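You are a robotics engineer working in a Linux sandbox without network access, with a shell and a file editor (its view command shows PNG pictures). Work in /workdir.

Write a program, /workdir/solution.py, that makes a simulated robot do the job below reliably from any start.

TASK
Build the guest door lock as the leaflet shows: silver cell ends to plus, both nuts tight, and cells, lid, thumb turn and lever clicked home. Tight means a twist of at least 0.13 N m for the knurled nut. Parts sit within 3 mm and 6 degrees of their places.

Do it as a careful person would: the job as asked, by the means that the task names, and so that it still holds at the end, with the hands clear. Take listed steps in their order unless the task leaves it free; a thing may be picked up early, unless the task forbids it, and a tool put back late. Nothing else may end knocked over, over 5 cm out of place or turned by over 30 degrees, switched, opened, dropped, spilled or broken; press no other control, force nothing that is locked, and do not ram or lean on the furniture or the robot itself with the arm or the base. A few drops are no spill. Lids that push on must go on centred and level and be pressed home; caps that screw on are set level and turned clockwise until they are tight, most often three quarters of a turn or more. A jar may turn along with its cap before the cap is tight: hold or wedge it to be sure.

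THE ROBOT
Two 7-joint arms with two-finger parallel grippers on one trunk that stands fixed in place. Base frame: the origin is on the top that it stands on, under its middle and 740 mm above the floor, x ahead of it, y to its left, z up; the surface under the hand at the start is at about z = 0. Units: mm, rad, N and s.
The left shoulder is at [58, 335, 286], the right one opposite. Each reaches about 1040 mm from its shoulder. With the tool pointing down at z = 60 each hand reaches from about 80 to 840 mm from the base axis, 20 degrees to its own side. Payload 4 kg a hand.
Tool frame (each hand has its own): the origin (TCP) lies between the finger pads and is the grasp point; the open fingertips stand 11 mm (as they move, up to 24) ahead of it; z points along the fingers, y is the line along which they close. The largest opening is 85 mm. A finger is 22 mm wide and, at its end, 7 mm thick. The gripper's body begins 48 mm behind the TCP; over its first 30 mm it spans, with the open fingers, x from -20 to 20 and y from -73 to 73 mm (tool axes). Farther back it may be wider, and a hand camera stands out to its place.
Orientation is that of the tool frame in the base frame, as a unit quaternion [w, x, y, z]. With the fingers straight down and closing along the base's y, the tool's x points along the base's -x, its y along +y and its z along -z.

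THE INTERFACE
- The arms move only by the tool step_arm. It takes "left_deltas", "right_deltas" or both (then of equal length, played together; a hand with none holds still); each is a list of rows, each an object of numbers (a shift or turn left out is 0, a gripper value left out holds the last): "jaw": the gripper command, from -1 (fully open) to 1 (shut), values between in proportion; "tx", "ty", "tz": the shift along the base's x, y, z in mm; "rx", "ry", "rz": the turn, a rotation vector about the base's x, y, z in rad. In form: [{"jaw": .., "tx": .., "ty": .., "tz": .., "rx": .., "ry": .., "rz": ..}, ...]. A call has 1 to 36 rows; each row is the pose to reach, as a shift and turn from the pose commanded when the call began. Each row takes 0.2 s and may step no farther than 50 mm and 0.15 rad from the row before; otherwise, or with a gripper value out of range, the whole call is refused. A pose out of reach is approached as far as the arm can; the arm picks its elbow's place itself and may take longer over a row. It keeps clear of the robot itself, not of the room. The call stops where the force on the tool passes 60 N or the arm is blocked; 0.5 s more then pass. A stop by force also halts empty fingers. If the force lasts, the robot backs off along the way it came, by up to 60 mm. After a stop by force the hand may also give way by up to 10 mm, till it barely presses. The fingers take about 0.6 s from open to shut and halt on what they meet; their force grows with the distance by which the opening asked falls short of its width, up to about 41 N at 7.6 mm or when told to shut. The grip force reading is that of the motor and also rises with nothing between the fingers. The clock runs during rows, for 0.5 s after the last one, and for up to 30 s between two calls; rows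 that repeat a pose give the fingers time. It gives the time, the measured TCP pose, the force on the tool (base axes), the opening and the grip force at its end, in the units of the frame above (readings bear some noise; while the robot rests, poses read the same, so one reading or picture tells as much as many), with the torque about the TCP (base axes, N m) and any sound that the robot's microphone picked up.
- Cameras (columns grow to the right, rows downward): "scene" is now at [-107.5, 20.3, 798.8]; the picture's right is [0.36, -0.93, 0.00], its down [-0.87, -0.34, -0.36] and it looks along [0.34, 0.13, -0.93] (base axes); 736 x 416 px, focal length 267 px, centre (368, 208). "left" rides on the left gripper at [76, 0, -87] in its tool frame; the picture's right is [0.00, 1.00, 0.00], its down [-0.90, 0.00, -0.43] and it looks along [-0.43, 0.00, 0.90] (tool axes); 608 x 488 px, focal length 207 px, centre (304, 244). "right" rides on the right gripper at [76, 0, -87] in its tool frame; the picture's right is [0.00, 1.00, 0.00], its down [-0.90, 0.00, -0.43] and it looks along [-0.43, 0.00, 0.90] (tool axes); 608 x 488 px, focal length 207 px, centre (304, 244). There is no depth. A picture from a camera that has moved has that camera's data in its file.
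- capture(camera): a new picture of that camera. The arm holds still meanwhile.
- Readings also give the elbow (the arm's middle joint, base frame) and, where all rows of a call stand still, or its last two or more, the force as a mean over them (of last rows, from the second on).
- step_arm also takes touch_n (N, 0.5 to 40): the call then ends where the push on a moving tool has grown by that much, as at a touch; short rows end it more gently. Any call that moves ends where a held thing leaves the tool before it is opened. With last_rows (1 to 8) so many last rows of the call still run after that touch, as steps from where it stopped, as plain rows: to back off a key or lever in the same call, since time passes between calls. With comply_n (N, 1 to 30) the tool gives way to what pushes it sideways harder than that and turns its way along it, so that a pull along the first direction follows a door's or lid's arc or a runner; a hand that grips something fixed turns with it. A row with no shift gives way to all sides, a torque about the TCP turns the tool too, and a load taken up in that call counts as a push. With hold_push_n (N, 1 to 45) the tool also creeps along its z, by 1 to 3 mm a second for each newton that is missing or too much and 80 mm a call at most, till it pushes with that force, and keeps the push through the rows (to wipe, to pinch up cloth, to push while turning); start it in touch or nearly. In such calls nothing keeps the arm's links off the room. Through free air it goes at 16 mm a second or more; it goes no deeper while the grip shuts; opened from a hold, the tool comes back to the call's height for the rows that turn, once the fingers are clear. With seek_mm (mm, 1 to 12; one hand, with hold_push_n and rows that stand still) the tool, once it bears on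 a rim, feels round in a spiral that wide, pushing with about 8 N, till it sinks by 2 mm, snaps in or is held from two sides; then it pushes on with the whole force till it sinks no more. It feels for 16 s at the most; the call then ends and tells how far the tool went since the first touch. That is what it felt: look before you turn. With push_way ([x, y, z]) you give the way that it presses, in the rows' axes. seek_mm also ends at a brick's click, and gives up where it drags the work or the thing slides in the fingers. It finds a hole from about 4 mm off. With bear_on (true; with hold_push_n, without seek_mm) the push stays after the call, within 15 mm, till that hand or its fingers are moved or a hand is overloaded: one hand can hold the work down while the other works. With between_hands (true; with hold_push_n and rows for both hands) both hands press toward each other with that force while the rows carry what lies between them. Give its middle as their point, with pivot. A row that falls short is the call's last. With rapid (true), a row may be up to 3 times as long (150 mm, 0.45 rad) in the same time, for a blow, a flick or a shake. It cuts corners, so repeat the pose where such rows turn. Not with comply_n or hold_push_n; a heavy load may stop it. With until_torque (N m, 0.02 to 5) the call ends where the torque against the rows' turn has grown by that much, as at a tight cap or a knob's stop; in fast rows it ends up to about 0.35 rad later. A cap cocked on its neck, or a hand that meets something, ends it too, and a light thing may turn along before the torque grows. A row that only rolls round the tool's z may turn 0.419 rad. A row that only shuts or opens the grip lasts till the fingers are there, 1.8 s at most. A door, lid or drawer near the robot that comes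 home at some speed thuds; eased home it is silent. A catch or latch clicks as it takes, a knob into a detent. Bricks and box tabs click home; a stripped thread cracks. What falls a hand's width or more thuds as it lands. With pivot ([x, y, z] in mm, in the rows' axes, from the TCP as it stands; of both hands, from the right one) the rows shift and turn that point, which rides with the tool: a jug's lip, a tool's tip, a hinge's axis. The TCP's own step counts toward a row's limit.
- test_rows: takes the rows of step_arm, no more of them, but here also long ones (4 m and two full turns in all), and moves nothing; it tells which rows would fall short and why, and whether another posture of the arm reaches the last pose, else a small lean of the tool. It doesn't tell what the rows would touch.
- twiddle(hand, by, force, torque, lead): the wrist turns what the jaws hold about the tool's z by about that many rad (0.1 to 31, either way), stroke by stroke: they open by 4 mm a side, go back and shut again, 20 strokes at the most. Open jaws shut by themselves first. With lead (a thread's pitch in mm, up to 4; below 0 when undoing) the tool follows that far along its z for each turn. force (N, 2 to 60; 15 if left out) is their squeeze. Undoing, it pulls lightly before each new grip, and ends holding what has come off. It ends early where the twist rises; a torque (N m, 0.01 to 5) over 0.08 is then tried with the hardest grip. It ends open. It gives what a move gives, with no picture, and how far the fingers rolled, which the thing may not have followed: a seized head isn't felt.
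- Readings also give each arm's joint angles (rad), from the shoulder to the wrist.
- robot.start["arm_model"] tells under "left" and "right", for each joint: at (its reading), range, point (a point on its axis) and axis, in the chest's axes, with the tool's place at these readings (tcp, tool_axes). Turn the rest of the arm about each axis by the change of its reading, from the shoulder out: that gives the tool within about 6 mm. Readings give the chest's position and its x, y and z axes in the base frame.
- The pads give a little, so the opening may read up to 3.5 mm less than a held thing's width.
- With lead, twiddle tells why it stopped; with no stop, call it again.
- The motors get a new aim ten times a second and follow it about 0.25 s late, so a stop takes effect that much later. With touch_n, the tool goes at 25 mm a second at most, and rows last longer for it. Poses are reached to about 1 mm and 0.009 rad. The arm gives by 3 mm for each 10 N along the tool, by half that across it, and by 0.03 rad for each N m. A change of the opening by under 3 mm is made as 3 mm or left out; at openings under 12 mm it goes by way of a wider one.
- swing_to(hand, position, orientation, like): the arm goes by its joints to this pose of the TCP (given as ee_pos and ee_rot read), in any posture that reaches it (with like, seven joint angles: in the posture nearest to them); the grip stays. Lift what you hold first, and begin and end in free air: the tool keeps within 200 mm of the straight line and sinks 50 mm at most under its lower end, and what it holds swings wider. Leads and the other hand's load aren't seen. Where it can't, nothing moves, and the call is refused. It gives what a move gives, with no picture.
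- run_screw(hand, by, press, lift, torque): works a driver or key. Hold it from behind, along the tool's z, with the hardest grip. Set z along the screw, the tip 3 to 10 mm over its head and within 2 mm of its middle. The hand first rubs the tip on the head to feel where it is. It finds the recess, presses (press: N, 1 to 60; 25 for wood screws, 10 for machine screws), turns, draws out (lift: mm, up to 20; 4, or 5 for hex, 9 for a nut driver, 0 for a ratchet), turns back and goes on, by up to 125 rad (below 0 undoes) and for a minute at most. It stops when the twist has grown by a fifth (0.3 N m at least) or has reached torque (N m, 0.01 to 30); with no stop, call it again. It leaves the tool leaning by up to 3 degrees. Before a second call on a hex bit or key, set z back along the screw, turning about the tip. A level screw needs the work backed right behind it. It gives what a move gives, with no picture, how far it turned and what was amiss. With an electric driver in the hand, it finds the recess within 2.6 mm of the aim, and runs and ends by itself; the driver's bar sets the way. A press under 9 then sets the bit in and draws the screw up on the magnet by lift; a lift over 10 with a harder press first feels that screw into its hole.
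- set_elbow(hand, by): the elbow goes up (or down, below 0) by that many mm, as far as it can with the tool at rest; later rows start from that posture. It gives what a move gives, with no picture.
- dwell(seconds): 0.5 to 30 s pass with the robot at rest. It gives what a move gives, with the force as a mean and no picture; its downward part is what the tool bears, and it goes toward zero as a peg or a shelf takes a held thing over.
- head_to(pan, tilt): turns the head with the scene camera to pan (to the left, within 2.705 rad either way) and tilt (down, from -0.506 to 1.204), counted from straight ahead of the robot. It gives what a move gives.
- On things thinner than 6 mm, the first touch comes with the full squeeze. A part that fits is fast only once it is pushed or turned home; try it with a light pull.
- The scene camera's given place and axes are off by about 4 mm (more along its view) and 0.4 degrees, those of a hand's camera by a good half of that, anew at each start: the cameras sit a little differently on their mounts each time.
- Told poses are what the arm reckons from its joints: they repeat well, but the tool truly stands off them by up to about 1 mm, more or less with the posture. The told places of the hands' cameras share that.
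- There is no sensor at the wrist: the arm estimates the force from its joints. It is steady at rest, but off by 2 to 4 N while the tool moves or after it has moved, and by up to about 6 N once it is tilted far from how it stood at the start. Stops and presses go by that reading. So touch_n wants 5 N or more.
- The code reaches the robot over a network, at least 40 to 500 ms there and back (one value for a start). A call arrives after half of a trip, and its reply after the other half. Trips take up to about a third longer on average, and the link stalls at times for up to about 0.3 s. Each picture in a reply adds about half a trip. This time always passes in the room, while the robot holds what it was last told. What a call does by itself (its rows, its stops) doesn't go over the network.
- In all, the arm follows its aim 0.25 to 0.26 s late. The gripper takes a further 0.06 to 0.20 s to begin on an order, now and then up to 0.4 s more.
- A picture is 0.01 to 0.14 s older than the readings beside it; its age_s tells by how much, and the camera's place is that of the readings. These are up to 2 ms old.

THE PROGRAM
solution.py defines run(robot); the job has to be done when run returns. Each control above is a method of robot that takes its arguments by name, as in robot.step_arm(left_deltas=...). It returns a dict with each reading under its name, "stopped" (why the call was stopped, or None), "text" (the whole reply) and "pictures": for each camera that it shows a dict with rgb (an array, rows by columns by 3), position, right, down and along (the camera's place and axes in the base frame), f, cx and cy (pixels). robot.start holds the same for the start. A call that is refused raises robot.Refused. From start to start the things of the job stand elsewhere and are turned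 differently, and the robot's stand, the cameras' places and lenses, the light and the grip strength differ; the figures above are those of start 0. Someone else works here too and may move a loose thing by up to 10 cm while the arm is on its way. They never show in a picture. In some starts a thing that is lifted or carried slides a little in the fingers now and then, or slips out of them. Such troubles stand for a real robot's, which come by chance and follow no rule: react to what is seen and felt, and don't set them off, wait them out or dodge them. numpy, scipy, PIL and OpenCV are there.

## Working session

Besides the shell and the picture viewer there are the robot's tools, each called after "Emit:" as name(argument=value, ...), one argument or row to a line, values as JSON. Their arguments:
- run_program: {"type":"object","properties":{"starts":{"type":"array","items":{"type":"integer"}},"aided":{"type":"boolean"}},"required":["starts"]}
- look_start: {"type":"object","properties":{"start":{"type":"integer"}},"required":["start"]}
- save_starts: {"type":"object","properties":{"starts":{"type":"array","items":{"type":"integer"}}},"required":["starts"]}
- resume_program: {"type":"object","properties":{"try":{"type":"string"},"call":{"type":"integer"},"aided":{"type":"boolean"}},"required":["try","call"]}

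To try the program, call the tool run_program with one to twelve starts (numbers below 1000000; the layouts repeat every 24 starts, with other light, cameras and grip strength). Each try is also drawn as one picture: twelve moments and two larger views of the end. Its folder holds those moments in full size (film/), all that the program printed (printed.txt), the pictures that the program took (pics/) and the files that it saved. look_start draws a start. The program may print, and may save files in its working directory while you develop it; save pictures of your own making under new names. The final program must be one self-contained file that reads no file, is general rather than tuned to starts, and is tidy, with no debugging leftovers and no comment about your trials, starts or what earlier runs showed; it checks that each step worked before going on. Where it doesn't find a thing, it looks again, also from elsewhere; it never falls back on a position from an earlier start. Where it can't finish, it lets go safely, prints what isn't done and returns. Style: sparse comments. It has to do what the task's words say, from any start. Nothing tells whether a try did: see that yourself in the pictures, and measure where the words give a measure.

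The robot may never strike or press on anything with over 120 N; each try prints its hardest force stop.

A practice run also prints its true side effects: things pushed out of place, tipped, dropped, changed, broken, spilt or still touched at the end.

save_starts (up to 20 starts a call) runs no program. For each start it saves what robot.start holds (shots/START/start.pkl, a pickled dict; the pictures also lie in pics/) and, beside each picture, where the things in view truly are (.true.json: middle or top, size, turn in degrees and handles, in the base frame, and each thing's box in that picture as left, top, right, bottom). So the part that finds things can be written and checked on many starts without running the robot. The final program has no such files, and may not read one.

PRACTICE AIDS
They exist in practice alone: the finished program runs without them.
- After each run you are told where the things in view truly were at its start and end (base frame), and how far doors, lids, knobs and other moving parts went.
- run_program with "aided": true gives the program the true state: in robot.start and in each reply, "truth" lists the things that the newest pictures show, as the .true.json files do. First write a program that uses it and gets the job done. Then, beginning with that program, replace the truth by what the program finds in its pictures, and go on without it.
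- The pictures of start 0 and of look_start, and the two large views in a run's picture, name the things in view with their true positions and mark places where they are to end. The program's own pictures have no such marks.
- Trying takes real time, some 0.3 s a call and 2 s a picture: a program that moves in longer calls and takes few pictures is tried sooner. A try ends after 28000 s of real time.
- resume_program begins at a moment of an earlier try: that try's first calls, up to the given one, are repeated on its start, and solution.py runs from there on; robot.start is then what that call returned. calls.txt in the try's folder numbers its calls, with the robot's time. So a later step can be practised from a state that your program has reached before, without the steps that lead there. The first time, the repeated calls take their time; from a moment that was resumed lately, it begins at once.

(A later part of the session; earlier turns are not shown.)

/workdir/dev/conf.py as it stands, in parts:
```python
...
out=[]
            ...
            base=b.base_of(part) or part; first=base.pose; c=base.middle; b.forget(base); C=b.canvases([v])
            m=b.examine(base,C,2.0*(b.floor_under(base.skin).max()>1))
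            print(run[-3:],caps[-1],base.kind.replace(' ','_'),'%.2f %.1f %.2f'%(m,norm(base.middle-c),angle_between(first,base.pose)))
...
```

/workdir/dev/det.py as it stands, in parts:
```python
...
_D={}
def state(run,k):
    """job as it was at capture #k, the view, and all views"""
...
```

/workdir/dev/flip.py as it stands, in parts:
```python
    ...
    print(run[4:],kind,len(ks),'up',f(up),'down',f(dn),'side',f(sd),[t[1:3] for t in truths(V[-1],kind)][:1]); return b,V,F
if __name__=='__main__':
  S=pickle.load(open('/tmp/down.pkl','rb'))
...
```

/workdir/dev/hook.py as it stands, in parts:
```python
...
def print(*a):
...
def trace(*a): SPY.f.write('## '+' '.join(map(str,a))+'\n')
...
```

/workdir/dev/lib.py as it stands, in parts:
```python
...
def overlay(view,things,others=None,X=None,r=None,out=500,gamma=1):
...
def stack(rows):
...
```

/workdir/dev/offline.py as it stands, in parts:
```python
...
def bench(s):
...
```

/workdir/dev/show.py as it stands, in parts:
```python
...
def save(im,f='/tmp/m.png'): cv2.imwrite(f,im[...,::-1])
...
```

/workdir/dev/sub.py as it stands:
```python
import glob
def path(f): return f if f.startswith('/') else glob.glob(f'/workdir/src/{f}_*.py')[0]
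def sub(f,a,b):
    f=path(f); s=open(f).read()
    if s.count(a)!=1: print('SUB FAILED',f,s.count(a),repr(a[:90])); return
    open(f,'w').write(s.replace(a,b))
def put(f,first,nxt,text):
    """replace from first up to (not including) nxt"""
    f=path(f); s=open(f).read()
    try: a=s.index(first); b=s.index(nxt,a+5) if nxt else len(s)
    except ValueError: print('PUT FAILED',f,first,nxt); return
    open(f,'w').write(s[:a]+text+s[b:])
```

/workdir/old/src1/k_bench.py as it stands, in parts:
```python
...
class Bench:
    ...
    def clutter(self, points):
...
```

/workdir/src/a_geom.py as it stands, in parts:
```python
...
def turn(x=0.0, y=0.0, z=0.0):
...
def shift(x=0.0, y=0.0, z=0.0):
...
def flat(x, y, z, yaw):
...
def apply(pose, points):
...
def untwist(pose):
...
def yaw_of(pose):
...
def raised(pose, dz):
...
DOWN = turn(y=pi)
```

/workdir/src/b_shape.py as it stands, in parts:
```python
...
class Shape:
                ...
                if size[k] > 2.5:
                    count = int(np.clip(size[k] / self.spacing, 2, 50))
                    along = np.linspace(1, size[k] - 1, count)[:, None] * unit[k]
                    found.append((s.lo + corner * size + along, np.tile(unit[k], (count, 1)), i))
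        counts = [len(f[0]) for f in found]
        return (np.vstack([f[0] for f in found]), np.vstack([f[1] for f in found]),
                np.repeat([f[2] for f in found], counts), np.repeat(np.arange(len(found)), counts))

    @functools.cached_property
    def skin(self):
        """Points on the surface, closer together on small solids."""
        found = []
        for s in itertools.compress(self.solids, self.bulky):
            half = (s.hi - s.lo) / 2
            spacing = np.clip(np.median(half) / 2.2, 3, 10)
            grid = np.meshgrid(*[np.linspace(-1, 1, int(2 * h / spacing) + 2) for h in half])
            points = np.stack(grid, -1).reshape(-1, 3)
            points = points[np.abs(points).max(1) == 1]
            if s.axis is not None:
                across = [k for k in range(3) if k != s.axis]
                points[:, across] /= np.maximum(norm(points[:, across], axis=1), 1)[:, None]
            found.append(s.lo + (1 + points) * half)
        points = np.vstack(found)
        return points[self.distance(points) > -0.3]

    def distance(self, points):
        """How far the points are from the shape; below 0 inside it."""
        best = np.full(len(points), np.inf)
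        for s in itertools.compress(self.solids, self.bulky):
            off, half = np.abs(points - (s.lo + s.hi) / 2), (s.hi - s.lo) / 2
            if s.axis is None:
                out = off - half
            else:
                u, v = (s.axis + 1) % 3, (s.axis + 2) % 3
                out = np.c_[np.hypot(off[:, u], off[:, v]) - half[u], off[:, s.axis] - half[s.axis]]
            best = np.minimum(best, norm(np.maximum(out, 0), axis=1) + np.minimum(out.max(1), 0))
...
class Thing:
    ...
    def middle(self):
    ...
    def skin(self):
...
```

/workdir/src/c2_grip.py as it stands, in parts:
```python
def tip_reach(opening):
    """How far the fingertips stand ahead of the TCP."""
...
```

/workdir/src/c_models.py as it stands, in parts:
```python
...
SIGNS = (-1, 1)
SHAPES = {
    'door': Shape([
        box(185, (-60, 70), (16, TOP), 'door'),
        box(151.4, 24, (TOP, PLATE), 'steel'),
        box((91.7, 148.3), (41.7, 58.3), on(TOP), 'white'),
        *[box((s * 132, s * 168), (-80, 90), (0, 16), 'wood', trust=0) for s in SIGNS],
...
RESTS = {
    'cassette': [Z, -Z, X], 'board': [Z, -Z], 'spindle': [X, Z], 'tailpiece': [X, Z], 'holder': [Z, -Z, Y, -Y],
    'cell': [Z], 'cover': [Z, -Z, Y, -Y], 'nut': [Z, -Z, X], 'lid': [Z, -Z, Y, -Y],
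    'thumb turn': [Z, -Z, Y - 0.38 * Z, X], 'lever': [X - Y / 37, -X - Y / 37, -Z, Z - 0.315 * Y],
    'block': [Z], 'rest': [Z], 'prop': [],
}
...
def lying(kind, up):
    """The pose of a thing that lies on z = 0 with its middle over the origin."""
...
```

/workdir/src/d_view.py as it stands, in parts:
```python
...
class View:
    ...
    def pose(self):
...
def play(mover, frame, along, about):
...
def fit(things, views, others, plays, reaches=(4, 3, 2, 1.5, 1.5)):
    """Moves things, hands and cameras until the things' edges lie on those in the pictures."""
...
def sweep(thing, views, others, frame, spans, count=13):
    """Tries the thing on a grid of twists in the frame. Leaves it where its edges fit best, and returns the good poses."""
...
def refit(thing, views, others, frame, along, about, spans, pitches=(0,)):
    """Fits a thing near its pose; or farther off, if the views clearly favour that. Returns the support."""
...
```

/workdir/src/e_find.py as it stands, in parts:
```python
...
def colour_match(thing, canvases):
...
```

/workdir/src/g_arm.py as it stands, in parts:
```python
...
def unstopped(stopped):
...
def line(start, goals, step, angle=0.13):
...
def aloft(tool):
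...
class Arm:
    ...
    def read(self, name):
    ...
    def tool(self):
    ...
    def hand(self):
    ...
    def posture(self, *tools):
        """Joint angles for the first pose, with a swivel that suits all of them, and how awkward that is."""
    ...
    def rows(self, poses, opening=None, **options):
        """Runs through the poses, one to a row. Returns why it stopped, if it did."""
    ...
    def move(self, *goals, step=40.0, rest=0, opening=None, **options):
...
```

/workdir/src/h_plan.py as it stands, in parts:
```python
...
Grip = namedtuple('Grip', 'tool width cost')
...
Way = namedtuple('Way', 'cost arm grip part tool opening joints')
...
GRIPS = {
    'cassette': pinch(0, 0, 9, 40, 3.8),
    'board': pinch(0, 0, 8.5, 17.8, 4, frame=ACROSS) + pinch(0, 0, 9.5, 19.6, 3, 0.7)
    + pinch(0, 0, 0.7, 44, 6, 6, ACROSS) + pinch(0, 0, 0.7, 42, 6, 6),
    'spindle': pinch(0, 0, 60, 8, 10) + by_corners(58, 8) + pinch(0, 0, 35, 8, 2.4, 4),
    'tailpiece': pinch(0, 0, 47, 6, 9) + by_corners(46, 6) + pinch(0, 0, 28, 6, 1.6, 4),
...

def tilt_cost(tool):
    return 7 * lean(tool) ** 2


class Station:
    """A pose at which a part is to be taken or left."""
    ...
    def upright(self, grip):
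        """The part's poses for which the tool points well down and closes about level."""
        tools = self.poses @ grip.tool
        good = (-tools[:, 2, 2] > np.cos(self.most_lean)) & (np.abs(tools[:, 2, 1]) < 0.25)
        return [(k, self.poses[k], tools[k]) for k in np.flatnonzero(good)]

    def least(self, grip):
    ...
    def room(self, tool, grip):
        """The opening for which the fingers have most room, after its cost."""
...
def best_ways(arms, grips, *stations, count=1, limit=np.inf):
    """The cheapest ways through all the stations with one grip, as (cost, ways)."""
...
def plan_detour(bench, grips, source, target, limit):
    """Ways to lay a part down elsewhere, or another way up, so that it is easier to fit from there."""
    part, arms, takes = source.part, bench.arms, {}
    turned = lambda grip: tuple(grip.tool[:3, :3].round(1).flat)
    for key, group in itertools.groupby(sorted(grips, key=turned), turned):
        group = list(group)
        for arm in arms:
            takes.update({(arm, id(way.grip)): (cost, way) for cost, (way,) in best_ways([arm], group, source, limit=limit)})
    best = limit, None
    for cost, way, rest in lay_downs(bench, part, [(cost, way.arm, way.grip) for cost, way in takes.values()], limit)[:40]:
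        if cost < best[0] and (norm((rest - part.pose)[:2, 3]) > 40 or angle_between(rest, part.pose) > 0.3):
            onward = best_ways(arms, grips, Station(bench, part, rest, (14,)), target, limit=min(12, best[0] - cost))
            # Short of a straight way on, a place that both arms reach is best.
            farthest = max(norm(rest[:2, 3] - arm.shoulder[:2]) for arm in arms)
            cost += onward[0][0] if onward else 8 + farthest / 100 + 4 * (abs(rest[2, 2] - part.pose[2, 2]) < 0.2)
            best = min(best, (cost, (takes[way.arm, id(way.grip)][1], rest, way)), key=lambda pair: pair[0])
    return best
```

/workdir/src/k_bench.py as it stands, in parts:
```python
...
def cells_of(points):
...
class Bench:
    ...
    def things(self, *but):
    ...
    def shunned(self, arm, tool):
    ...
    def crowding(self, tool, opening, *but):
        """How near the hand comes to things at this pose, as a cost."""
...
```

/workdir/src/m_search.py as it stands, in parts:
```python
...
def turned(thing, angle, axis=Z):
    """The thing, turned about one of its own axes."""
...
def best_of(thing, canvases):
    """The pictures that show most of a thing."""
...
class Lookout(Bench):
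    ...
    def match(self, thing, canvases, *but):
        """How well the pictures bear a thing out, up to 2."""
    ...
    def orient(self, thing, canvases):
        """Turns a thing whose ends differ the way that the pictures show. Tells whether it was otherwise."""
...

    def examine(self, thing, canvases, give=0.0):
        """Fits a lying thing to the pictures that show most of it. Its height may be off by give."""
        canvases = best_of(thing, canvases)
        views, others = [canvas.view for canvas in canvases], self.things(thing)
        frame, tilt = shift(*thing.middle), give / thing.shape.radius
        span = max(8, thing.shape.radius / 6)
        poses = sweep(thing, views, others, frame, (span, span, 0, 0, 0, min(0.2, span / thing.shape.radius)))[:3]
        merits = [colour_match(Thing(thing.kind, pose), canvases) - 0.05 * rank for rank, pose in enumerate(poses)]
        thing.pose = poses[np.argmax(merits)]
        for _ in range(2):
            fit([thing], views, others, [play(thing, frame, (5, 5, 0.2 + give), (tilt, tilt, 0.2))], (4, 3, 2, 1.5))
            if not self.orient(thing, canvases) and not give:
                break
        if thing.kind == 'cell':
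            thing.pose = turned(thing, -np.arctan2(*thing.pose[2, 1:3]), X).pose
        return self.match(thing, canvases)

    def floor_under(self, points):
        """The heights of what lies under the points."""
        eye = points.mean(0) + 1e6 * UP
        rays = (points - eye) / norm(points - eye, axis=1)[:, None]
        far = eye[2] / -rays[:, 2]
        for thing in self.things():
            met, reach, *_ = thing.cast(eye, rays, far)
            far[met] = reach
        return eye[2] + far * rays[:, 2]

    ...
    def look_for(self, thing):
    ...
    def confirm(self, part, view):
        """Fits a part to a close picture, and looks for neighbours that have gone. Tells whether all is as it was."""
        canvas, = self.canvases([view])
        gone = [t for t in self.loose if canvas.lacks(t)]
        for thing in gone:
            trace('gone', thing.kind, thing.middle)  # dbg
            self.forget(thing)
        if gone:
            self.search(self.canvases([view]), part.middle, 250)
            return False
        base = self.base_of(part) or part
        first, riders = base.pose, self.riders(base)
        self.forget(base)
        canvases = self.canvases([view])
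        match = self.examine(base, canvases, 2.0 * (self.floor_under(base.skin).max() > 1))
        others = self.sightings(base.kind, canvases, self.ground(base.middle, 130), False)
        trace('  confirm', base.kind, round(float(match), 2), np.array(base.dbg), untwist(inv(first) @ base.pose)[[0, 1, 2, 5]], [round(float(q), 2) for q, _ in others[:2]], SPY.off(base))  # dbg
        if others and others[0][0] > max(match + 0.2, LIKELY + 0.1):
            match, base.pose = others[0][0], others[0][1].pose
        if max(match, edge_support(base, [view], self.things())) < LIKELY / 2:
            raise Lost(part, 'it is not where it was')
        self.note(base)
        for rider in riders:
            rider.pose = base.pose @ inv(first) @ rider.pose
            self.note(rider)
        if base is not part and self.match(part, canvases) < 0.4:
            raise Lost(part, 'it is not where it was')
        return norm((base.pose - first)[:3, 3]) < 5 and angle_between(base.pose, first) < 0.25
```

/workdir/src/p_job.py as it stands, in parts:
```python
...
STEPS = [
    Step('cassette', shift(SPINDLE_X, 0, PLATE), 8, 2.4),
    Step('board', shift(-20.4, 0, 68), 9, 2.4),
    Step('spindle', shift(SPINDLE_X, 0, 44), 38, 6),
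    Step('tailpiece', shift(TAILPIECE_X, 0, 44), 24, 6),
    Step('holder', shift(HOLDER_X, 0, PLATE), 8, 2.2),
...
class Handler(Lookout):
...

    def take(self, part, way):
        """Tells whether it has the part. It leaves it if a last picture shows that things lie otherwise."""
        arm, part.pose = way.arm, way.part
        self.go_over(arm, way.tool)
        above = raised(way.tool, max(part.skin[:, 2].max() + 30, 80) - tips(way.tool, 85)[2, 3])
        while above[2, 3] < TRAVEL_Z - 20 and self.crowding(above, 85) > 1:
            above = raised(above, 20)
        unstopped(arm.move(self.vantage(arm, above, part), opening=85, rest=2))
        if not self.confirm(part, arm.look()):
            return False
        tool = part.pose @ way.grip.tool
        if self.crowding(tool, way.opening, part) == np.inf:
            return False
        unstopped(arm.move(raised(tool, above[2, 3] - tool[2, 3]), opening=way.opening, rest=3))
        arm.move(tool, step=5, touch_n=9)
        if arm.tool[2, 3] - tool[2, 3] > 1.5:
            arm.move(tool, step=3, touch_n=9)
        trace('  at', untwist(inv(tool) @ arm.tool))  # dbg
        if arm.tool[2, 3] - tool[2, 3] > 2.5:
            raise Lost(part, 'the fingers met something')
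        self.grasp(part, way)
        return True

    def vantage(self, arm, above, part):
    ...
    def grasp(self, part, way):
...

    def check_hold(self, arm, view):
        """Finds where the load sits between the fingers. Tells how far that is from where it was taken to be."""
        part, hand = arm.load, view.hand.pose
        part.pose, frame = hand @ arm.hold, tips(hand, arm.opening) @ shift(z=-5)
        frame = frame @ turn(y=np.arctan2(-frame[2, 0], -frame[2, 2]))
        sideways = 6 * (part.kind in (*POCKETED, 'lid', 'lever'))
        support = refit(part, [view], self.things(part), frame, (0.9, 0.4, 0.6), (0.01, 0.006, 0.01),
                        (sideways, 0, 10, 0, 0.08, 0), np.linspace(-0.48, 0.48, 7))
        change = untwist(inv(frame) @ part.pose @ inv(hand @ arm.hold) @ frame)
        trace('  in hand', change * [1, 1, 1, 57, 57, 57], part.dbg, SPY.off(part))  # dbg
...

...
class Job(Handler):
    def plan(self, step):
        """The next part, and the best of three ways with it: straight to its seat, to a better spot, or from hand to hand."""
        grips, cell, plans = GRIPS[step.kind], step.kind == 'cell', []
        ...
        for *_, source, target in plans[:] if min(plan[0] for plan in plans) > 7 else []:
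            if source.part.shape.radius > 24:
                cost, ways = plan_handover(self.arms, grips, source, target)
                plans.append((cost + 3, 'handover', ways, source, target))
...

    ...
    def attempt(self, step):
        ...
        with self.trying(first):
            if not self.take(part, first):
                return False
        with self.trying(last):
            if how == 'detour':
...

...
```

View /tmp/m.png

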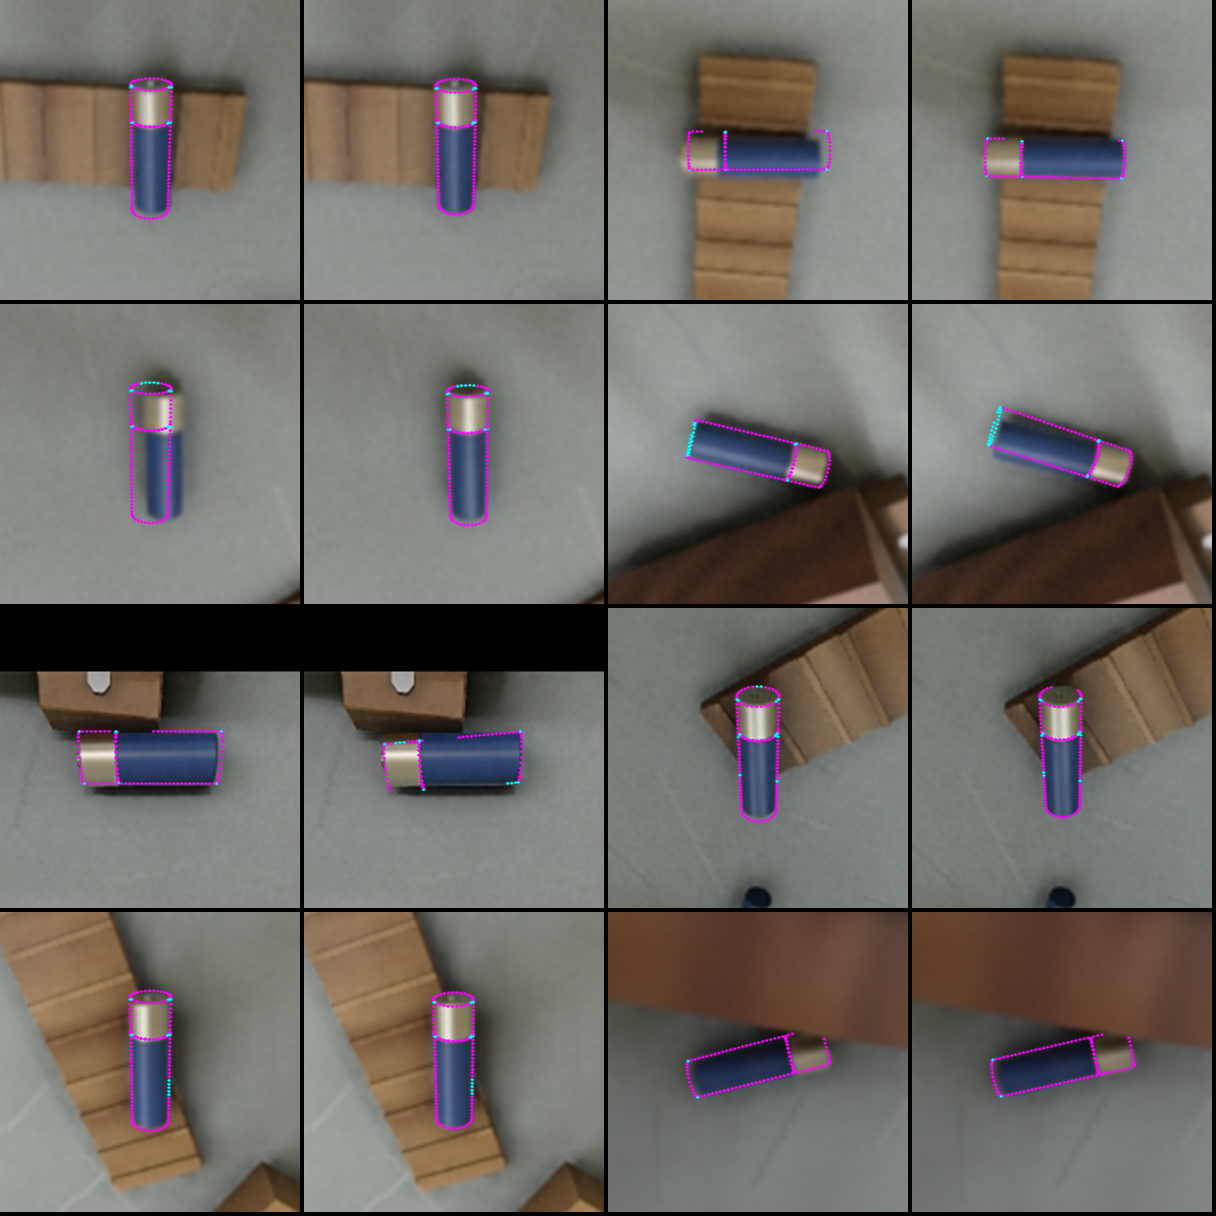

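```bash
cd /workdir/dev; export OMP_NUM_THREADS=1; python3 - <<'EOF'
from sub import *
put('m','    def examine(','    def floor_under','''    def examine(self, thing, canvases, give=0.0):
        """Fits a lying thing to the pictures that show most of it. Its height may be off by give."""
        def fitted(pose):
            thing.pose = pose
            fit([thing], views, others, [play(thing, frame, (5, 5, 0.2 + give), (tilt, tilt, 0.2))], (4, 3, 2, 1.5))
            return self.match(thing, canvases), thing.pose

        canvases = best_of(thing, canvases)
        views, others = [canvas.view for canvas in canvases], self.things(thing)
        first, frame, tilt = thing.pose, shift(*thing.middle), give / thing.shape.radius
        span = max(8, thing.shape.radius / 6)
        poses = sweep(thing, views, others, frame, (span, span, 0, 0, 0, min(0.2, span / thing.shape.radius)))[:3]
        merits = [colour_match(Thing(thing.kind, pose), canvases) - 0.05 * rank for rank, pose in enumerate(poses)]
        thing.pose = max(fitted(first), fitted(poses[np.argmax(merits)]), key=lambda pair: pair[0])[1]
        if self.orient(thing, canvases) or give:
            fitted(thing.pose)
        if thing.kind == 'cell':
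            thing.pose = turned(thing, -np.arctan2(*thing.pose[2, 1:3]), X).pose
        thing.pose = raised(thing.pose, max(0, -0.5 - thing.skin[:, 2].min()))
        return self.match(thing, canvases)

''')
sub('m','''self.examine(base, canvases, 2.0 * (self.floor_under(base.skin).max() > 1))''','''self.examine(base, canvases)''')
sub('/workdir/dev/conf.py','b.examine(base,C,2.0*(b.floor_under(base.skin).max()>1))','b.examine(base,C)')
EOF
both(){ (python3 conf.py x 024_start{13,14,15,16,17,18} 023_start{216,217,218,219,220,221}  > /tmp/i1.txt & python3 conf.py x 024_start{19,20,21,22,23} 023_start{222,223,224,225,226,227} > /tmp/i2.txt; wait); cat /tmp/i1.txt /tmp/i2.txt > $1; }
time both /tmp/c_new2.txt;  paste /tmp/c_new.txt /tmp/c_new2.txt | awk '{d=$4-$10; if ($1!=216&&(d>0.05||d<-0.05||$11>2.5||$12>0.15)) print}'; cat t_survey.py | head -40
```

```text
t13 71 lever 1.57 0.9 0.02	t13 71 lever 1.51 0.8 0.02
t14 22 cassette 1.55 10.9 0.01	t14 22 cassette 1.55 10.9 0.01
t16 30 cassette 0.91 0.8 0.22	t16 30 cassette 0.91 0.8 0.21
t16 88 lever 1.36 7.8 0.01	t16 88 lever 1.36 7.8 0.01
t16 90 lever 1.40 8.0 0.01	t16 90 lever 1.40 8.0 0.01
t16 92 lever 1.40 7.2 0.01	t16 92 lever 1.40 7.2 0.01
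t16 94 lever 1.56 6.7 0.00	t16 94 lever 1.56 6.7 0.00
t17 68 lever 1.53 8.4 0.01	t17 68 lever 1.49 8.4 0.01
t18 66 lever 1.55 3.3 0.00	t18 66 lever 1.55 3.3 0.00
219 54 cover -0.34 16.2 0.06	219 54 cover -0.34 16.2 0.06
219 55 cover 1.68 14.3 0.01	219 55 cover 1.68 14.3 0.01
219 73 lever 1.08 9.5 0.15	219 73 lever 1.03 9.6 0.17
220 50 cell 1.37 3.8 0.03	220 50 cell 1.24 0.4 0.00
221 55 cell 1.28 4.0 0.04	221 55 cell 1.20 0.7 0.01
t21 45 cell 1.23 4.8 0.06	t21 45 cell 1.16 0.7 0.02
t21 46 cell 1.40 5.1 0.03	t21 46 cell 1.42 4.3 0.03
t21 47 cell 1.46 5.1 0.03	t21 47 cell 1.46 5.1 0.03
t21 52 cell 1.16 2.9 0.10	t21 52 cell 1.34 1.2 0.00
t21 53 cell 1.37 3.0 0.02	t21 53 cell 1.37 3.0 0.02
t21 63 nut 0.82 1.1 0.16	t21 63 nut 0.88 0.3 0.00
t21 64 nut 0.89 1.4 0.06	t21 64 nut 0.74 1.9 0.01
t21 66 lid 1.72 0.6 0.00	t21 66 lid 1.66 0.8 0.00
t22 33 holder 1.25 3.8 0.00	t22 33 holder 1.31 0.7 0.00
t23 45 cell 1.46 6.2 0.07	t23 45 cell 1.40 0.6 0.00
t23 46 cell 1.56 2.7 0.06	t23 46 cell 1.56 2.7 0.06
t23 69 lever 1.67 5.1 0.00	t23 69 lever 1.67 5.1 0.00
224 33 holder 1.49 2.0 0.00	224 33 holder 1.54 0.4 0.00
226 78 lever 1.59 2.6 0.05	226 78 lever 1.52 0.7 0.00
227 33 holder 1.55 2.8 0.00	227 33 holder 1.61 1.0 0.00
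227 49 cell 1.50 3.0 0.09	227 49 cell 1.43 0.7 0.02
227 59 nut 1.10 1.5 0.00	227 59 nut 1.17 0.9 0.00

class B: pass
def run(robot):
    global TAG
    b=B(); b.robot=robot; b.reading=robot.start
    arms={s:Arm(b,s) for s in('left','right')}
    v=View(robot.start['pictures']['scene'])
    X,Y=np.meshgrid(np.arange(150,450,3.),np.arange(-650,350,3.),indexing='ij')
    im=sample(v.rgb,v.project(np.stack([X,Y,X*0+62],-1))[0]); w=np.median(im.reshape(-1,3),0); l=np.log((im+8)/(w+8))
    m=((l[...,0]-l[...,1]>.35)&(l[...,1]-l[...,2]<.4)).astype('f4')
    k=cv2.blur(m,(123,43)); i=np.unravel_index(k.argmax(),k.shape); dx,dy=X[i],Y[i]; print('door',dx,dy,k.max())
    wall=dy+750
    def goto(a,x,y,z,yaw):
        T=flat(x,y,z,yaw)@DOWN
        best=None
        for sw in sorted(np.arange(-1.2,1.21,.1),key=abs):
            q=a.solve(T,sw); P,_=a.chain(q)
            if abs(q[6])<2.8 and P[1,1]<wall-85: best=q; break
        if best is None or not a.reaches(T,5): print('no posture',x,y,z,yaw); return False
        q0=a.joints; zs=[a.chain(q0+(q-q0)*f)[1][2,3] for f in np.linspace(0,1,9)]
        try: a.swing(T,best)
        except robot.Refused as e: print('refused',x,y,z,e); return False
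        print(a.side,'sw%.1f'%sw,'dq',a.joints-best,'err',a.tool[:3,3]-T[:3,3],'minz %.0f'%min(zs))
        a.move(T,rest=2); return True
    L,R=arms['left'],arms['right']
    def park(a): goto(a,320,min(480,wall-130) if a is L else min(-520,dy-300),330,-pi)
    park(L)
    for a in (R,L):
        if a is R: poses=[(400,dy-150,-pi),(330,dy-430,-pi),(230,min(-540,dy-430),-pi/2*3-.8),(230,-130,-.3)]
        else: poses=[(400,dy+150,-pi),(400,dy+450,-pi),(230,130,-pi/2*3-.8)]+([(230,540,-.3)] if wall>680 else [])
        TAG='survey'
        for x,y,yaw in poses:
            if goto(a,x,y,210,yaw): a.look()
        TAG='door'
        for ox,oy,z,yaw in ((60,100,140,0),(0,-60,140,-pi/2),(-40,-110,140,-pi),(0,60,140,pi/2)):
            if goto(a,dx+ox,dy+oy,210,yaw):
                a.move(flat(dx+ox,dy+oy,z,yaw)@DOWN,rest=3); a.look(); a.move(flat(dx+ox,dy+oy,210,yaw)@DOWN)
        park(a)
    if abs(dy+330)<40 and any(t['name']=='cell holder' and abs(t['centre'][0]-347)<3 for t in robot.start['truth']):
        for TAG,x,y,z,y0,a in (('holder',347,-31,50,24,R),('board',488,-329,50,44,R),('nut',422,-498,50,0,R)):
real	1m33.137s
user	2m44.644s
sys	0m2.184s
```

```bash
cd /workdir/dev; export OMP_NUM_THREADS=1; cat > tight.py <<'EOF'
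from det import *
import time
b,v=state('024_start12',17); rng=np.random.default_rng(1)
def near_door(kind,gap):
    while 1:
        up=RESTS[kind][0]; yaw=rng.uniform(0,2*pi); a=rng.uniform(0,2*pi); d=np.array([np.cos(a),np.sin(a),0])
        start=apply(b.door.pose,(rng.uniform(-150,150),0,0))*[1,1,0]
        for r in np.arange(330,0,-1.):
            t=Thing(kind,flat(*(start+r*d),yaw)@lying(kind,up))
            if b.door.gap(t.skin)<gap+1: break
        if b.body.gap(t.skin,60)>50: return t
if __name__=='__main__':
  for kind in sys.argv[1].split(','):
    kind=kind.replace('_',' '); res=[]; t0=time.time()
    for gap in (1,5,10):
        ok=[]
        for n in range(12):
            p=near_door(kind,gap); b.loose=[p]
            w=best_ways(b.arms,GRIPS[kind],Station(b,p,p.pose,(14,7)))
            ok.append('%.0f'%w[0][0] if w else '--')
        res.append(' '.join(ok))
    print(kind,' | '.join(res),'%.0fs'%(time.time()-t0),flush=True)
EOF
python3 tight.py cassette,board,holder,cell,spindle & python3 tight.py cover,nut,lid,thumb_turn,lever; wait
```

```text
cover 0 1 8 0 0 1 9 9 4 0 1 4 | 1 1 2 0 -- 8 0 1 1 0 0 0 | 2 0 9 0 2 4 1 12 2 0 0 4 28s
cassette -- -- -- 7 2 0 -- 0 -- -- -- 5 | 1 1 4 1 1 0 1 5 1 0 1 0 | 3 1 0 0 1 1 0 1 3 0 0 2 34s
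board -- -- 0 1 2 -- -- 4 4 0 1 5 | 2 3 1 -- 1 -- 1 4 4 -- 2 2 | 1 -- 2 2 -- 1 -- 8 -- 2 5 2 40s
holder 0 -- 1 1 3 1 3 1 5 4 -- -- | 0 0 4 1 3 -- 1 0 1 1 0 0 | 0 1 6 -- 1 1 1 0 0 0 0 0 31s
cell 5 3 -- 4 3 -- 2 -- -- 2 -- -- | -- -- 5 1 3 7 9 8 1 1 9 2 | 3 3 2 8 4 4 8 4 4 2 4 1 75s
nut -- -- 4 -- -- 2 -- -- -- -- -- 3 | 2 2 3 4 3 2 3 2 3 5 3 -- | 2 2 2 2 2 2 2 1 2 4 6 2 154s
lid 2 2 5 2 -- 2 0 0 5 1 4 11 | 1 1 0 0 0 1 4 -- 1 1 1 0 | 0 0 0 0 5 1 -- 3 1 0 1 2 22s
thumb turn 4 -- 11 -- -- 10 4 12 9 9 -- 1 | 1 -- 4 5 3 5 12 -- 4 9 -- 4 | 3 3 1 4 1 3 2 6 1 1 1 3 53s
lever 1 3 1 3 2 2 2 1 3 1 3 1 | 3 2 -- 2 1 1 3 1 3 1 2 4 | 3 2 3 2 1 1 1 3 1 4 1 4 10s
spindle -- -- -- -- -- 6 -- -- -- -- -- -- | 4 5 -- -- 10 -- -- -- -- 4 -- 6 | 5 7 6 4 -- 5 -- -- 5 4 4 4 149s
```

```bash
cd /workdir/dev; export OMP_NUM_THREADS=1; python3 - <<'EOF'
from sub import *
sub('h','''def tilt_cost(tool):''','''@functools.cache
def scant_grips(kind):
    """Grips with only a corner of the pads on the part, for where there is no room for more."""
    found = []
    for grip in {attitude(grip): grip for grip in sorted(GRIPS[kind], key=lambda grip: -grip.cost)}.values():
        x, y, z = apply(inv(grip.tool), SHAPES[kind].skin).T
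        for slide, less in itertools.product(range(-24, 25, 3), range(0, 13, 2)):
            within = np.minimum(11 - np.abs(x - slide), tip_reach(grip.width) - z - less)
            bite = min(within[side * y > grip.width / 2 - 0.4].max(initial=0) for side in SIGNS)
            if bite > 3:
                cost = grip.cost + 2 + 0.15 * abs(slide) + 0.3 * less + max(0, 7 - bite)
                found.append(Grip(grip.tool @ shift(slide, 0, -less), grip.width, cost))
    return found


def attitude(grip):
    return tuple(grip.tool[:3, :3].round(1).flat)


def tilt_cost(tool):''')
sub('h','''        good = (-tools[:, 2, 2] > np.cos(self.most_lean)) & (np.abs(tools[:, 2, 1]) < 0.25)
''','''        good = (-tools[:, 2, 2] > np.cos(self.most_lean)) & (np.abs(tools[:, 2, 1]) < 0.25)
        good &= tools[:, 2] @ [0, 0, tip_reach(grip.width), 1] - 11 * np.abs(tools[:, 2, 0]) > 1
''')
sub('h','''    turned = lambda grip: tuple(grip.tool[:3, :3].round(1).flat)
    for key, group in itertools.groupby(sorted(grips, key=turned), turned):''','''    for _, group in itertools.groupby(sorted(grips, key=attitude), attitude):''')
sub('/workdir/dev/tight.py','''            ok.append('%.0f'%w[0][0] if w else '--')''','''            if w: ok.append('.'); continue
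            w=best_ways(b.arms,scant_grips(kind),Station(b,p,p.pose,(7,)))
            ok.append('%.0f'%w[0][0] if w else '--(%d,%d,%d)'%(*p.middle[:2],np.degrees(yaw_of(p.pose))))''')
EOF
./p <<'EOF'
import time
for k in GRIPS:
    t=time.time(); print(k,len(GRIPS[k]),len(scant_grips(k)),round(time.time()-t,1),end='; ')
EOF
echo; python3 tight.py cassette,board,holder,cell & python3 tight.py cover,lid,thumb_turn,lever,nut; wait
```

```text
cassette 720 3502 0.1; board 2880 6196 0.2; spindle 1442 3868 0.1; tailpiece 1442 3436 0.1; holder 5040 9378 0.3; cell 4320 5784 0.4; cover 7920 10484 0.3; nut 720 1224 0.1; lid 5040 10816 0.3; thumb turn 1440 7398 0.2; lever 5040 11902 0.4; 
cover . . . . . . . . . . . . | . . . . --(412,11,98) . . . . . . . | . . . . . . . . . . . . 33s
cassette --(296,156,-175) 6 --(294,35,-62) . . . 9 . 5 --(316,-57,99) --(296,13,-174) . | . . . . . . . . . . . . | . . . . . . . . . . . . 56s
lid . . . . . --(320,267,175) . --(190,138,-83) . . . . | . . . 8 . --(270,268,0) . . . . . . | . --(188,-3,-81) . . . . . . . . . . 45s
board 7 --(281,247,26) . . . --(294,89,131) --(336,249,39) . . . . . | . . . 8 . 7 . . . 11 . . | . 7 . . --(317,-137,130) . 7 . 9 . . . 37s
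holder . --(327,-35,-154) . . . . . . . . --(296,-21,103) --(212,123,-125) | . . . . . --(301,-173,-13) . . . . . . | . . . --(194,0,99) . . . . . . . . 36s
thumb turn --(218,128,-125) . . . 9 . . . . . . --(217,120,-132) | . . . 11 . . . . . 9 . . | . . . . . . . . . . . . 94s
lever . . . . . . . . . . . . | . . . . . . . . . . . . | . . . . . . . . . . . . 10s
cell . . --(296,-41,-91) . . --(294,37,-172) . --(294,108,-31) --(294,87,62) . --(296,-48,-60) --(296,0,-67) | 16 11 . . . . . . . . . . | . . . . . . . . . . . . 81s
nut --(294,63,35) --(294,120,-38) --(229,228,7) --(367,227,7) --(294,-64,-168) --(294,-33,74) --(295,158,-25) . --(295,-24,9) --(251,228,30) --(250,227,-91) --(294,-14,133) | . . . . . . . . . . . . | . . . . . . . . . . . . 188s
```

```bash
cd /workdir/dev; export OMP_NUM_THREADS=1; python3 - <<'EOF'
from sub import *
f='/workdir/dev/tight.py'
sub(f,"if b.door.gap(t.skin)<gap+1: break","if b.door.gap(t.skin)<1.5 or b.door.shape.distance(apply(inv(b.door.pose),t.skin*[1,1,0]+[0,0,38])).min()<gap+1: break")
sub(f,"(1,5,10)","(-3,1,6)")
sub(f,"(*p.middle[:2],np.degrees(yaw_of(p.pose)))","(*apply(inv(b.door.pose),p.middle)[:2],np.degrees(yaw_of(inv(b.door.pose)@p.pose)))")
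EOF
python3 tight.py cassette,board,holder,cell,spindle & python3 tight.py cover,lid,thumb_turn,lever,nut; wait
```

```text
cassette . . . . . . . . . . . . | . . . . . . . . . . . . | . . . . . . . . . . . . 32s
cover . . . . . . . . . . . . | . . . . --(38,112,-171) . . . . . . . | . . . . . . . . . . . . 50s
board . 7 . . . 6 . . . . . . | . . . . . . . . . . . . | . . . . --(187,22,-139) . . . . . . . 24s
holder . . . . . . . . . . --(0,103,-166) . | . . . . . --(220,5,76) . . . . . . | . . . --(48,-96,-170) . . . . . . . . 49s
lid . . . . . --(-217,25,-94) . --(-88,-103,6) . . . . | . . . . --(-128,-109,0) . . . . . . . | . . --(52,-103,8) . . . . . . . . . 58s
cell . . 8 . . . . . --(-44,-74,152) . . --(92,83,22) | 16 11 . . . . . . . . . . | . . . . . . . . . . . . 68s
spindle 9 . --(2,-68,90) . --(-50,88,90) . . . --(-51,79,90) --(102,102,90) . 8 | . . 6 . . . --(116,-80,90) . --(153,-89,90) . --(-196,-50,90) . | 6 . . . 8 . 6 5 . . . . 48s
thumb turn . --(-79,-76,-35) . . . 9 . . . . . . | --(-70,-77,-42) . 7 . 13 . . . . . 10 . | 5 . 9 . . . . . . . . . 134s
lever . . . . . . . . . . . . | . . . . . . . . . . . . | . . . . . . . . . . . . 25s
nut 10 11 --(-111,-74,50) --(-182,-66,97) 8 --(37,-66,-78) --(110,-66,164) 7 . 8 . . | 8 . . . . . . . . . . . | . . . . . . . . . . . . 159s
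```

```bash
cd /workdir/dev; export OMP_NUM_THREADS=1; cp ../src/h_plan.py ../old/h_plan_scant.py; python3 - <<'EOF'
from sub import *
put('h','@functools.cache\ndef scant_grips','def attitude','')
open(path('h'),'a').write('''

def plan_drag(bench, part):
    """Ways for the shut fingertips on top of a part that is hemmed in, before and after they draw it into the open."""
    points, around = part.skin, bench.things(part) + [bench.body]
    gaps = lambda step: np.array([min(t.gap(points + f * step, 30) for t in around) for f in np.linspace(0, 1, 9)])
    steps = [apply(turn(z=yaw_of(part.pose) + yaw), 45 * X) for yaw in np.arange(0, 2 * pi, pi / (1 if part.kind == 'cell' else 8))]
    merits = [(gaps(step), step) for step in steps if not bench.clutter[cells_of(points + step)].any()]
    merits = [(room.mean() + room[-1], step) for room, step in merits if room.min() > min(room[0], 1.5) - 0.5]
    tops, found = points[points[:, 2] > points[:, 2].max() - 2.5], []
    for merit, step in sorted(merits, key=lambda pair: -pair[0])[:3]:
        for spot, yaw, arm in itertools.product(tops[::len(tops) // 15 + 1], np.arange(12) * pi / 6, bench.arms):
            first = flat(*spot[:2] + step[:2] / 9, points[:, 2].max() + tip_reach(0), yaw) @ DOWN
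            tools = first, shift(*step) @ first
            joints, cost = arm.posture(aloft(first), *tools)
            if joints is not None and not bench.shunned(arm, first):
                cost += sum(bench.crowding(tool, 0, part) for tool in tools) + norm(spot - part.middle) / 15 - merit / 10
                grip = Grip(inv(part.pose) @ first, 0, 0)
                found.append((cost, [Way(cost, arm, grip, tool @ inv(grip.tool), tool, 0, joints) for tool in tools]))
    return min((pair for pair in found if pair[0] < np.inf), key=lambda pair: pair[0], default=(np.inf, None))
''')
sub('p','''    def take(self, part, way):
        """Tells whether it has the part. It leaves it if a last picture shows that things lie otherwise."""''','''    def approach(self, part, way):
        """Brings the fingers down to a part, unless a last picture shows that things lie otherwise. Tells which."""''')
sub('p','''        self.grasp(part, way)
        return True
''','''        return True
''')
sub('p','''    def check_hold(self''','''    def drag(self, part, first, last):
        arm, step = first.arm, shift(*(last.tool - first.tool)[:3, 3])
        arm.rows([arm.tool] * 3 + line(arm.tool, [step @ arm.tool], 4), hold_push_n=10)
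        unstopped(arm.move(raised(arm.tool, 30), step=10))
        part.pose = step @ part.pose

    def check_hold(self''')
sub('p','''            if not self.take(part, first):
                return False
''','''            if not self.approach(part, first):
                return False
            if how == 'drag':
                self.drag(part, *ways)
                self.look_for(part)
                return False
            self.grasp(part, first)
''')
sub('p','''            if source.part.shape.radius > 24:
''','''            if not best_ways(self.arms, grips, source, limit=12):
                cost, ways = plan_drag(self, source.part)
                plans.append((max(cost, 0) + 20, 'drag', ways, source, target))
            if source.part.shape.radius > 24:
''')
sub('p','"""The next part, and the best of three ways with it: straight to its seat, to a better spot, or from hand to hand."""','"""The next part, and how best to move it: direct to its seat, by a handover, or first by a detour or a drag."""')
sub('/workdir/dev/tight.py',"w=best_ways(b.arms,scant_grips(kind),Station(b,p,p.pose,(7,)))","w=plan_drag(b,p); w=[w] if w[1] else []")
EOF
python3 tight.py cassette,board,holder,cell,spindle & python3 tight.py cover,lid,thumb_turn,nut; wait
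```

```text
cassette . . . . . . . . . . . . | . . . . . . . . . . . . | . . . . . . . . . . . . 37s
cover . . . . . . . . . . . . | . . . . -4 . . . . . . . | . . . . . . . . . . . . 50s
board . -5 . . . -5 . . . . . . | . . . . . . . . . . . . | . . . . -2 . . . . . . . 28s
lid . . . . . -4 . -4 . . . . | . . . . -4 . . . . . . . | . . -4 . . . . . . . . . 53s
holder . . . . . . . . . . -4 . | . . . . . -4 . . . . . . | . . . -4 . . . . . . . . 69s
thumb turn . -4 . . . -4 . . . . . . | -4 . -4 . -4 . . . . . -4 . | -4 . -5 . . . . . . . . . 91s
cell . . --(15,74,-1) . . . . . -2 . . 0 | -4 -4 . . . . . . . . . . | . . . . . . . . . . . . 80s
spindle -4 . -3 . -5 . . . -4 -5 . -4 | . . -5 . . . -4 . -4 . -4 . | -5 . . . -5 . -5 -5 . . . . 70s
nut . . . -4 . -4 -3 . . -3 -4 -4 | . -5 . . -5 . . . -3 . . -4 | . . . . . . . . . . -5 . 160s
```

```bash
cd /workdir/dev; export OMP_NUM_THREADS=1; cat > lev.py <<'EOF'
from det import *
from det import _D
import re
SETS=[]
for run in ['024_start%d'%s for s in range(13,24)]+['023_start%d'%s for s in (218,219,223,226)]:
    L=open(f'/workdir/runs/{run}/trace.txt').read().split('\n'); caps=[]
    for l in L:
        m=re.match(r'\d+ capture \w+ #(\d+)',l)
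        if m: caps.append(int(m[1]))
        if l.startswith('##   seated'): last=caps[-2:]
    b,v=state(run,last[0]); V=b.get(*last); b.get=None
    for v in V: fit([b.door],[v],b.things(b.door),[play(v.hand,v.hand.pose,1.0,0.002)])
    SETS.append((run,b,V)); _D.clear()
EOF
./p <<'EOF'
from lev import *
R=[];row=[]
for run,b,V in SETS:
    seat=b.door.pose@STEPS[-1].seat; part=[t for t in b.loose if t.kind=='lever'][0]; o=[]
    for h,dr in ((3,0),(2,-.06),(2,-.09)):
        part.pose=seat@shift(z=h+14)@turn(x=dr)@shift(z=-14); centre=shift(*part.shape.middle)
        s = refit(part, V, b.things(part), shift(*part.middle), (2, 2, 1.5),0.04, (9, 9, (-h,7), 0, 0, 0.09))
        off = untwist(inv(seat) @ part.pose)
        o.append('%s %s'%((off*[1,1,1,57,57,57]).round(1)[[1,2,3]],part.dbg))
        if dr==-.06 and len(R)<3:
            row+=[overlay(v,[part],b.things(),part.middle,80,300) for v in V]
            if len(row)==4: R.append(row); row=[]
    print(run[-3:],*o)
save(stack(R))
EOF
```

```text
t13 [0.5 2.  0.4] [0.4, 0.42] [-0.6  0.5 -2.9] [0.39, 0.48] [-1.6  1.5 -5.7] [0.42, 0.42]
t14 [ 0.6 -0.4 -0.9] [0.41, 0.45] [-0.9 -0.1 -3.7] [0.48, 0.49] [-0.9  0.1 -3.9] [0.49, 0.47]
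t15 [ 0.1 -0.1 -0.4] [0.39, 0.51] [-0.5 -0.8 -3.4] [0.53, 0.51] [-0.4 -0.3 -4. ] [0.54, 0.56]
t16 [ 2.2  0.5 -0.5] [0.3, 0.38] [-0.1  0.7 -3.8] [0.45, 0.51] [-0.7  1.  -4.2] [0.46, 0.54]
t17 [-2.1  2.6 -7.2] [0.44, 0.45] [ -3.3   4.6 -11.1] [0.54, 0.54] [ -3.4   4.7 -11.4] [0.54, 0.61]
t18 [ 1.8  1.  -1. ] [0.26, 0.33] [-0.   0.5 -4. ] [0.4, 0.44] [-0.5  1.  -4.2] [0.41, 0.5]
t19 [-0.6  0.2 -3. ] [0.43, 0.49] [-0.6  0.2 -3.7] [0.46, 0.5] [-0.  -2.  -2.9] [0.47, 0.49]
t20 [-1.2  0.4 -2.6] [0.36, 0.42] [-0.1 -1.1 -3.4] [0.44, 0.49] [ 0.2 -1.9 -3.3] [0.44, 0.51]
t21 [ 1.7  1.  -0.5] [0.36, 0.39] [-0.1  0.6 -3.9] [0.43, 0.46] [-0.4  0.6 -4.1] [0.43, 0.51]
t22 [-0.9 -1.1 -3.1] [0.46, 0.47] [-0.3 -0.8 -3.3] [0.47, 0.48] [-0.2 -1.2 -3.4] [0.48, 0.56]
t23 [0.7 2.  0.1] [0.38, 0.42] [-0.2  1.  -3.7] [0.48, 0.5] [-0.4  0.9 -4.1] [0.49, 0.52]
218 [2.2 0.5 0.4] [0.35, 0.42] [-0.   0.3 -3.7] [0.44, 0.44] [ 0.   0.1 -3.9] [0.43, 0.49]
219 [-0.4 -1.3 -2.8] [0.44, 0.42] [-0.4 -0.8 -3.4] [0.44, 0.45] [-0.6 -0.8 -3.7] [0.45, 0.49]
223 [ 2.   1.4 -0.2] [0.35, 0.41] [-0.3  1.  -4.1] [0.44, 0.42] [-0.4  0.9 -4.2] [0.44, 0.45]
226 [-1.   0.6 -3.6] [0.43, 0.44] [-0.1 -1.5 -3. ] [0.5, 0.53] [-0.4 -1.2 -3.5] [0.49, 0.57]
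```

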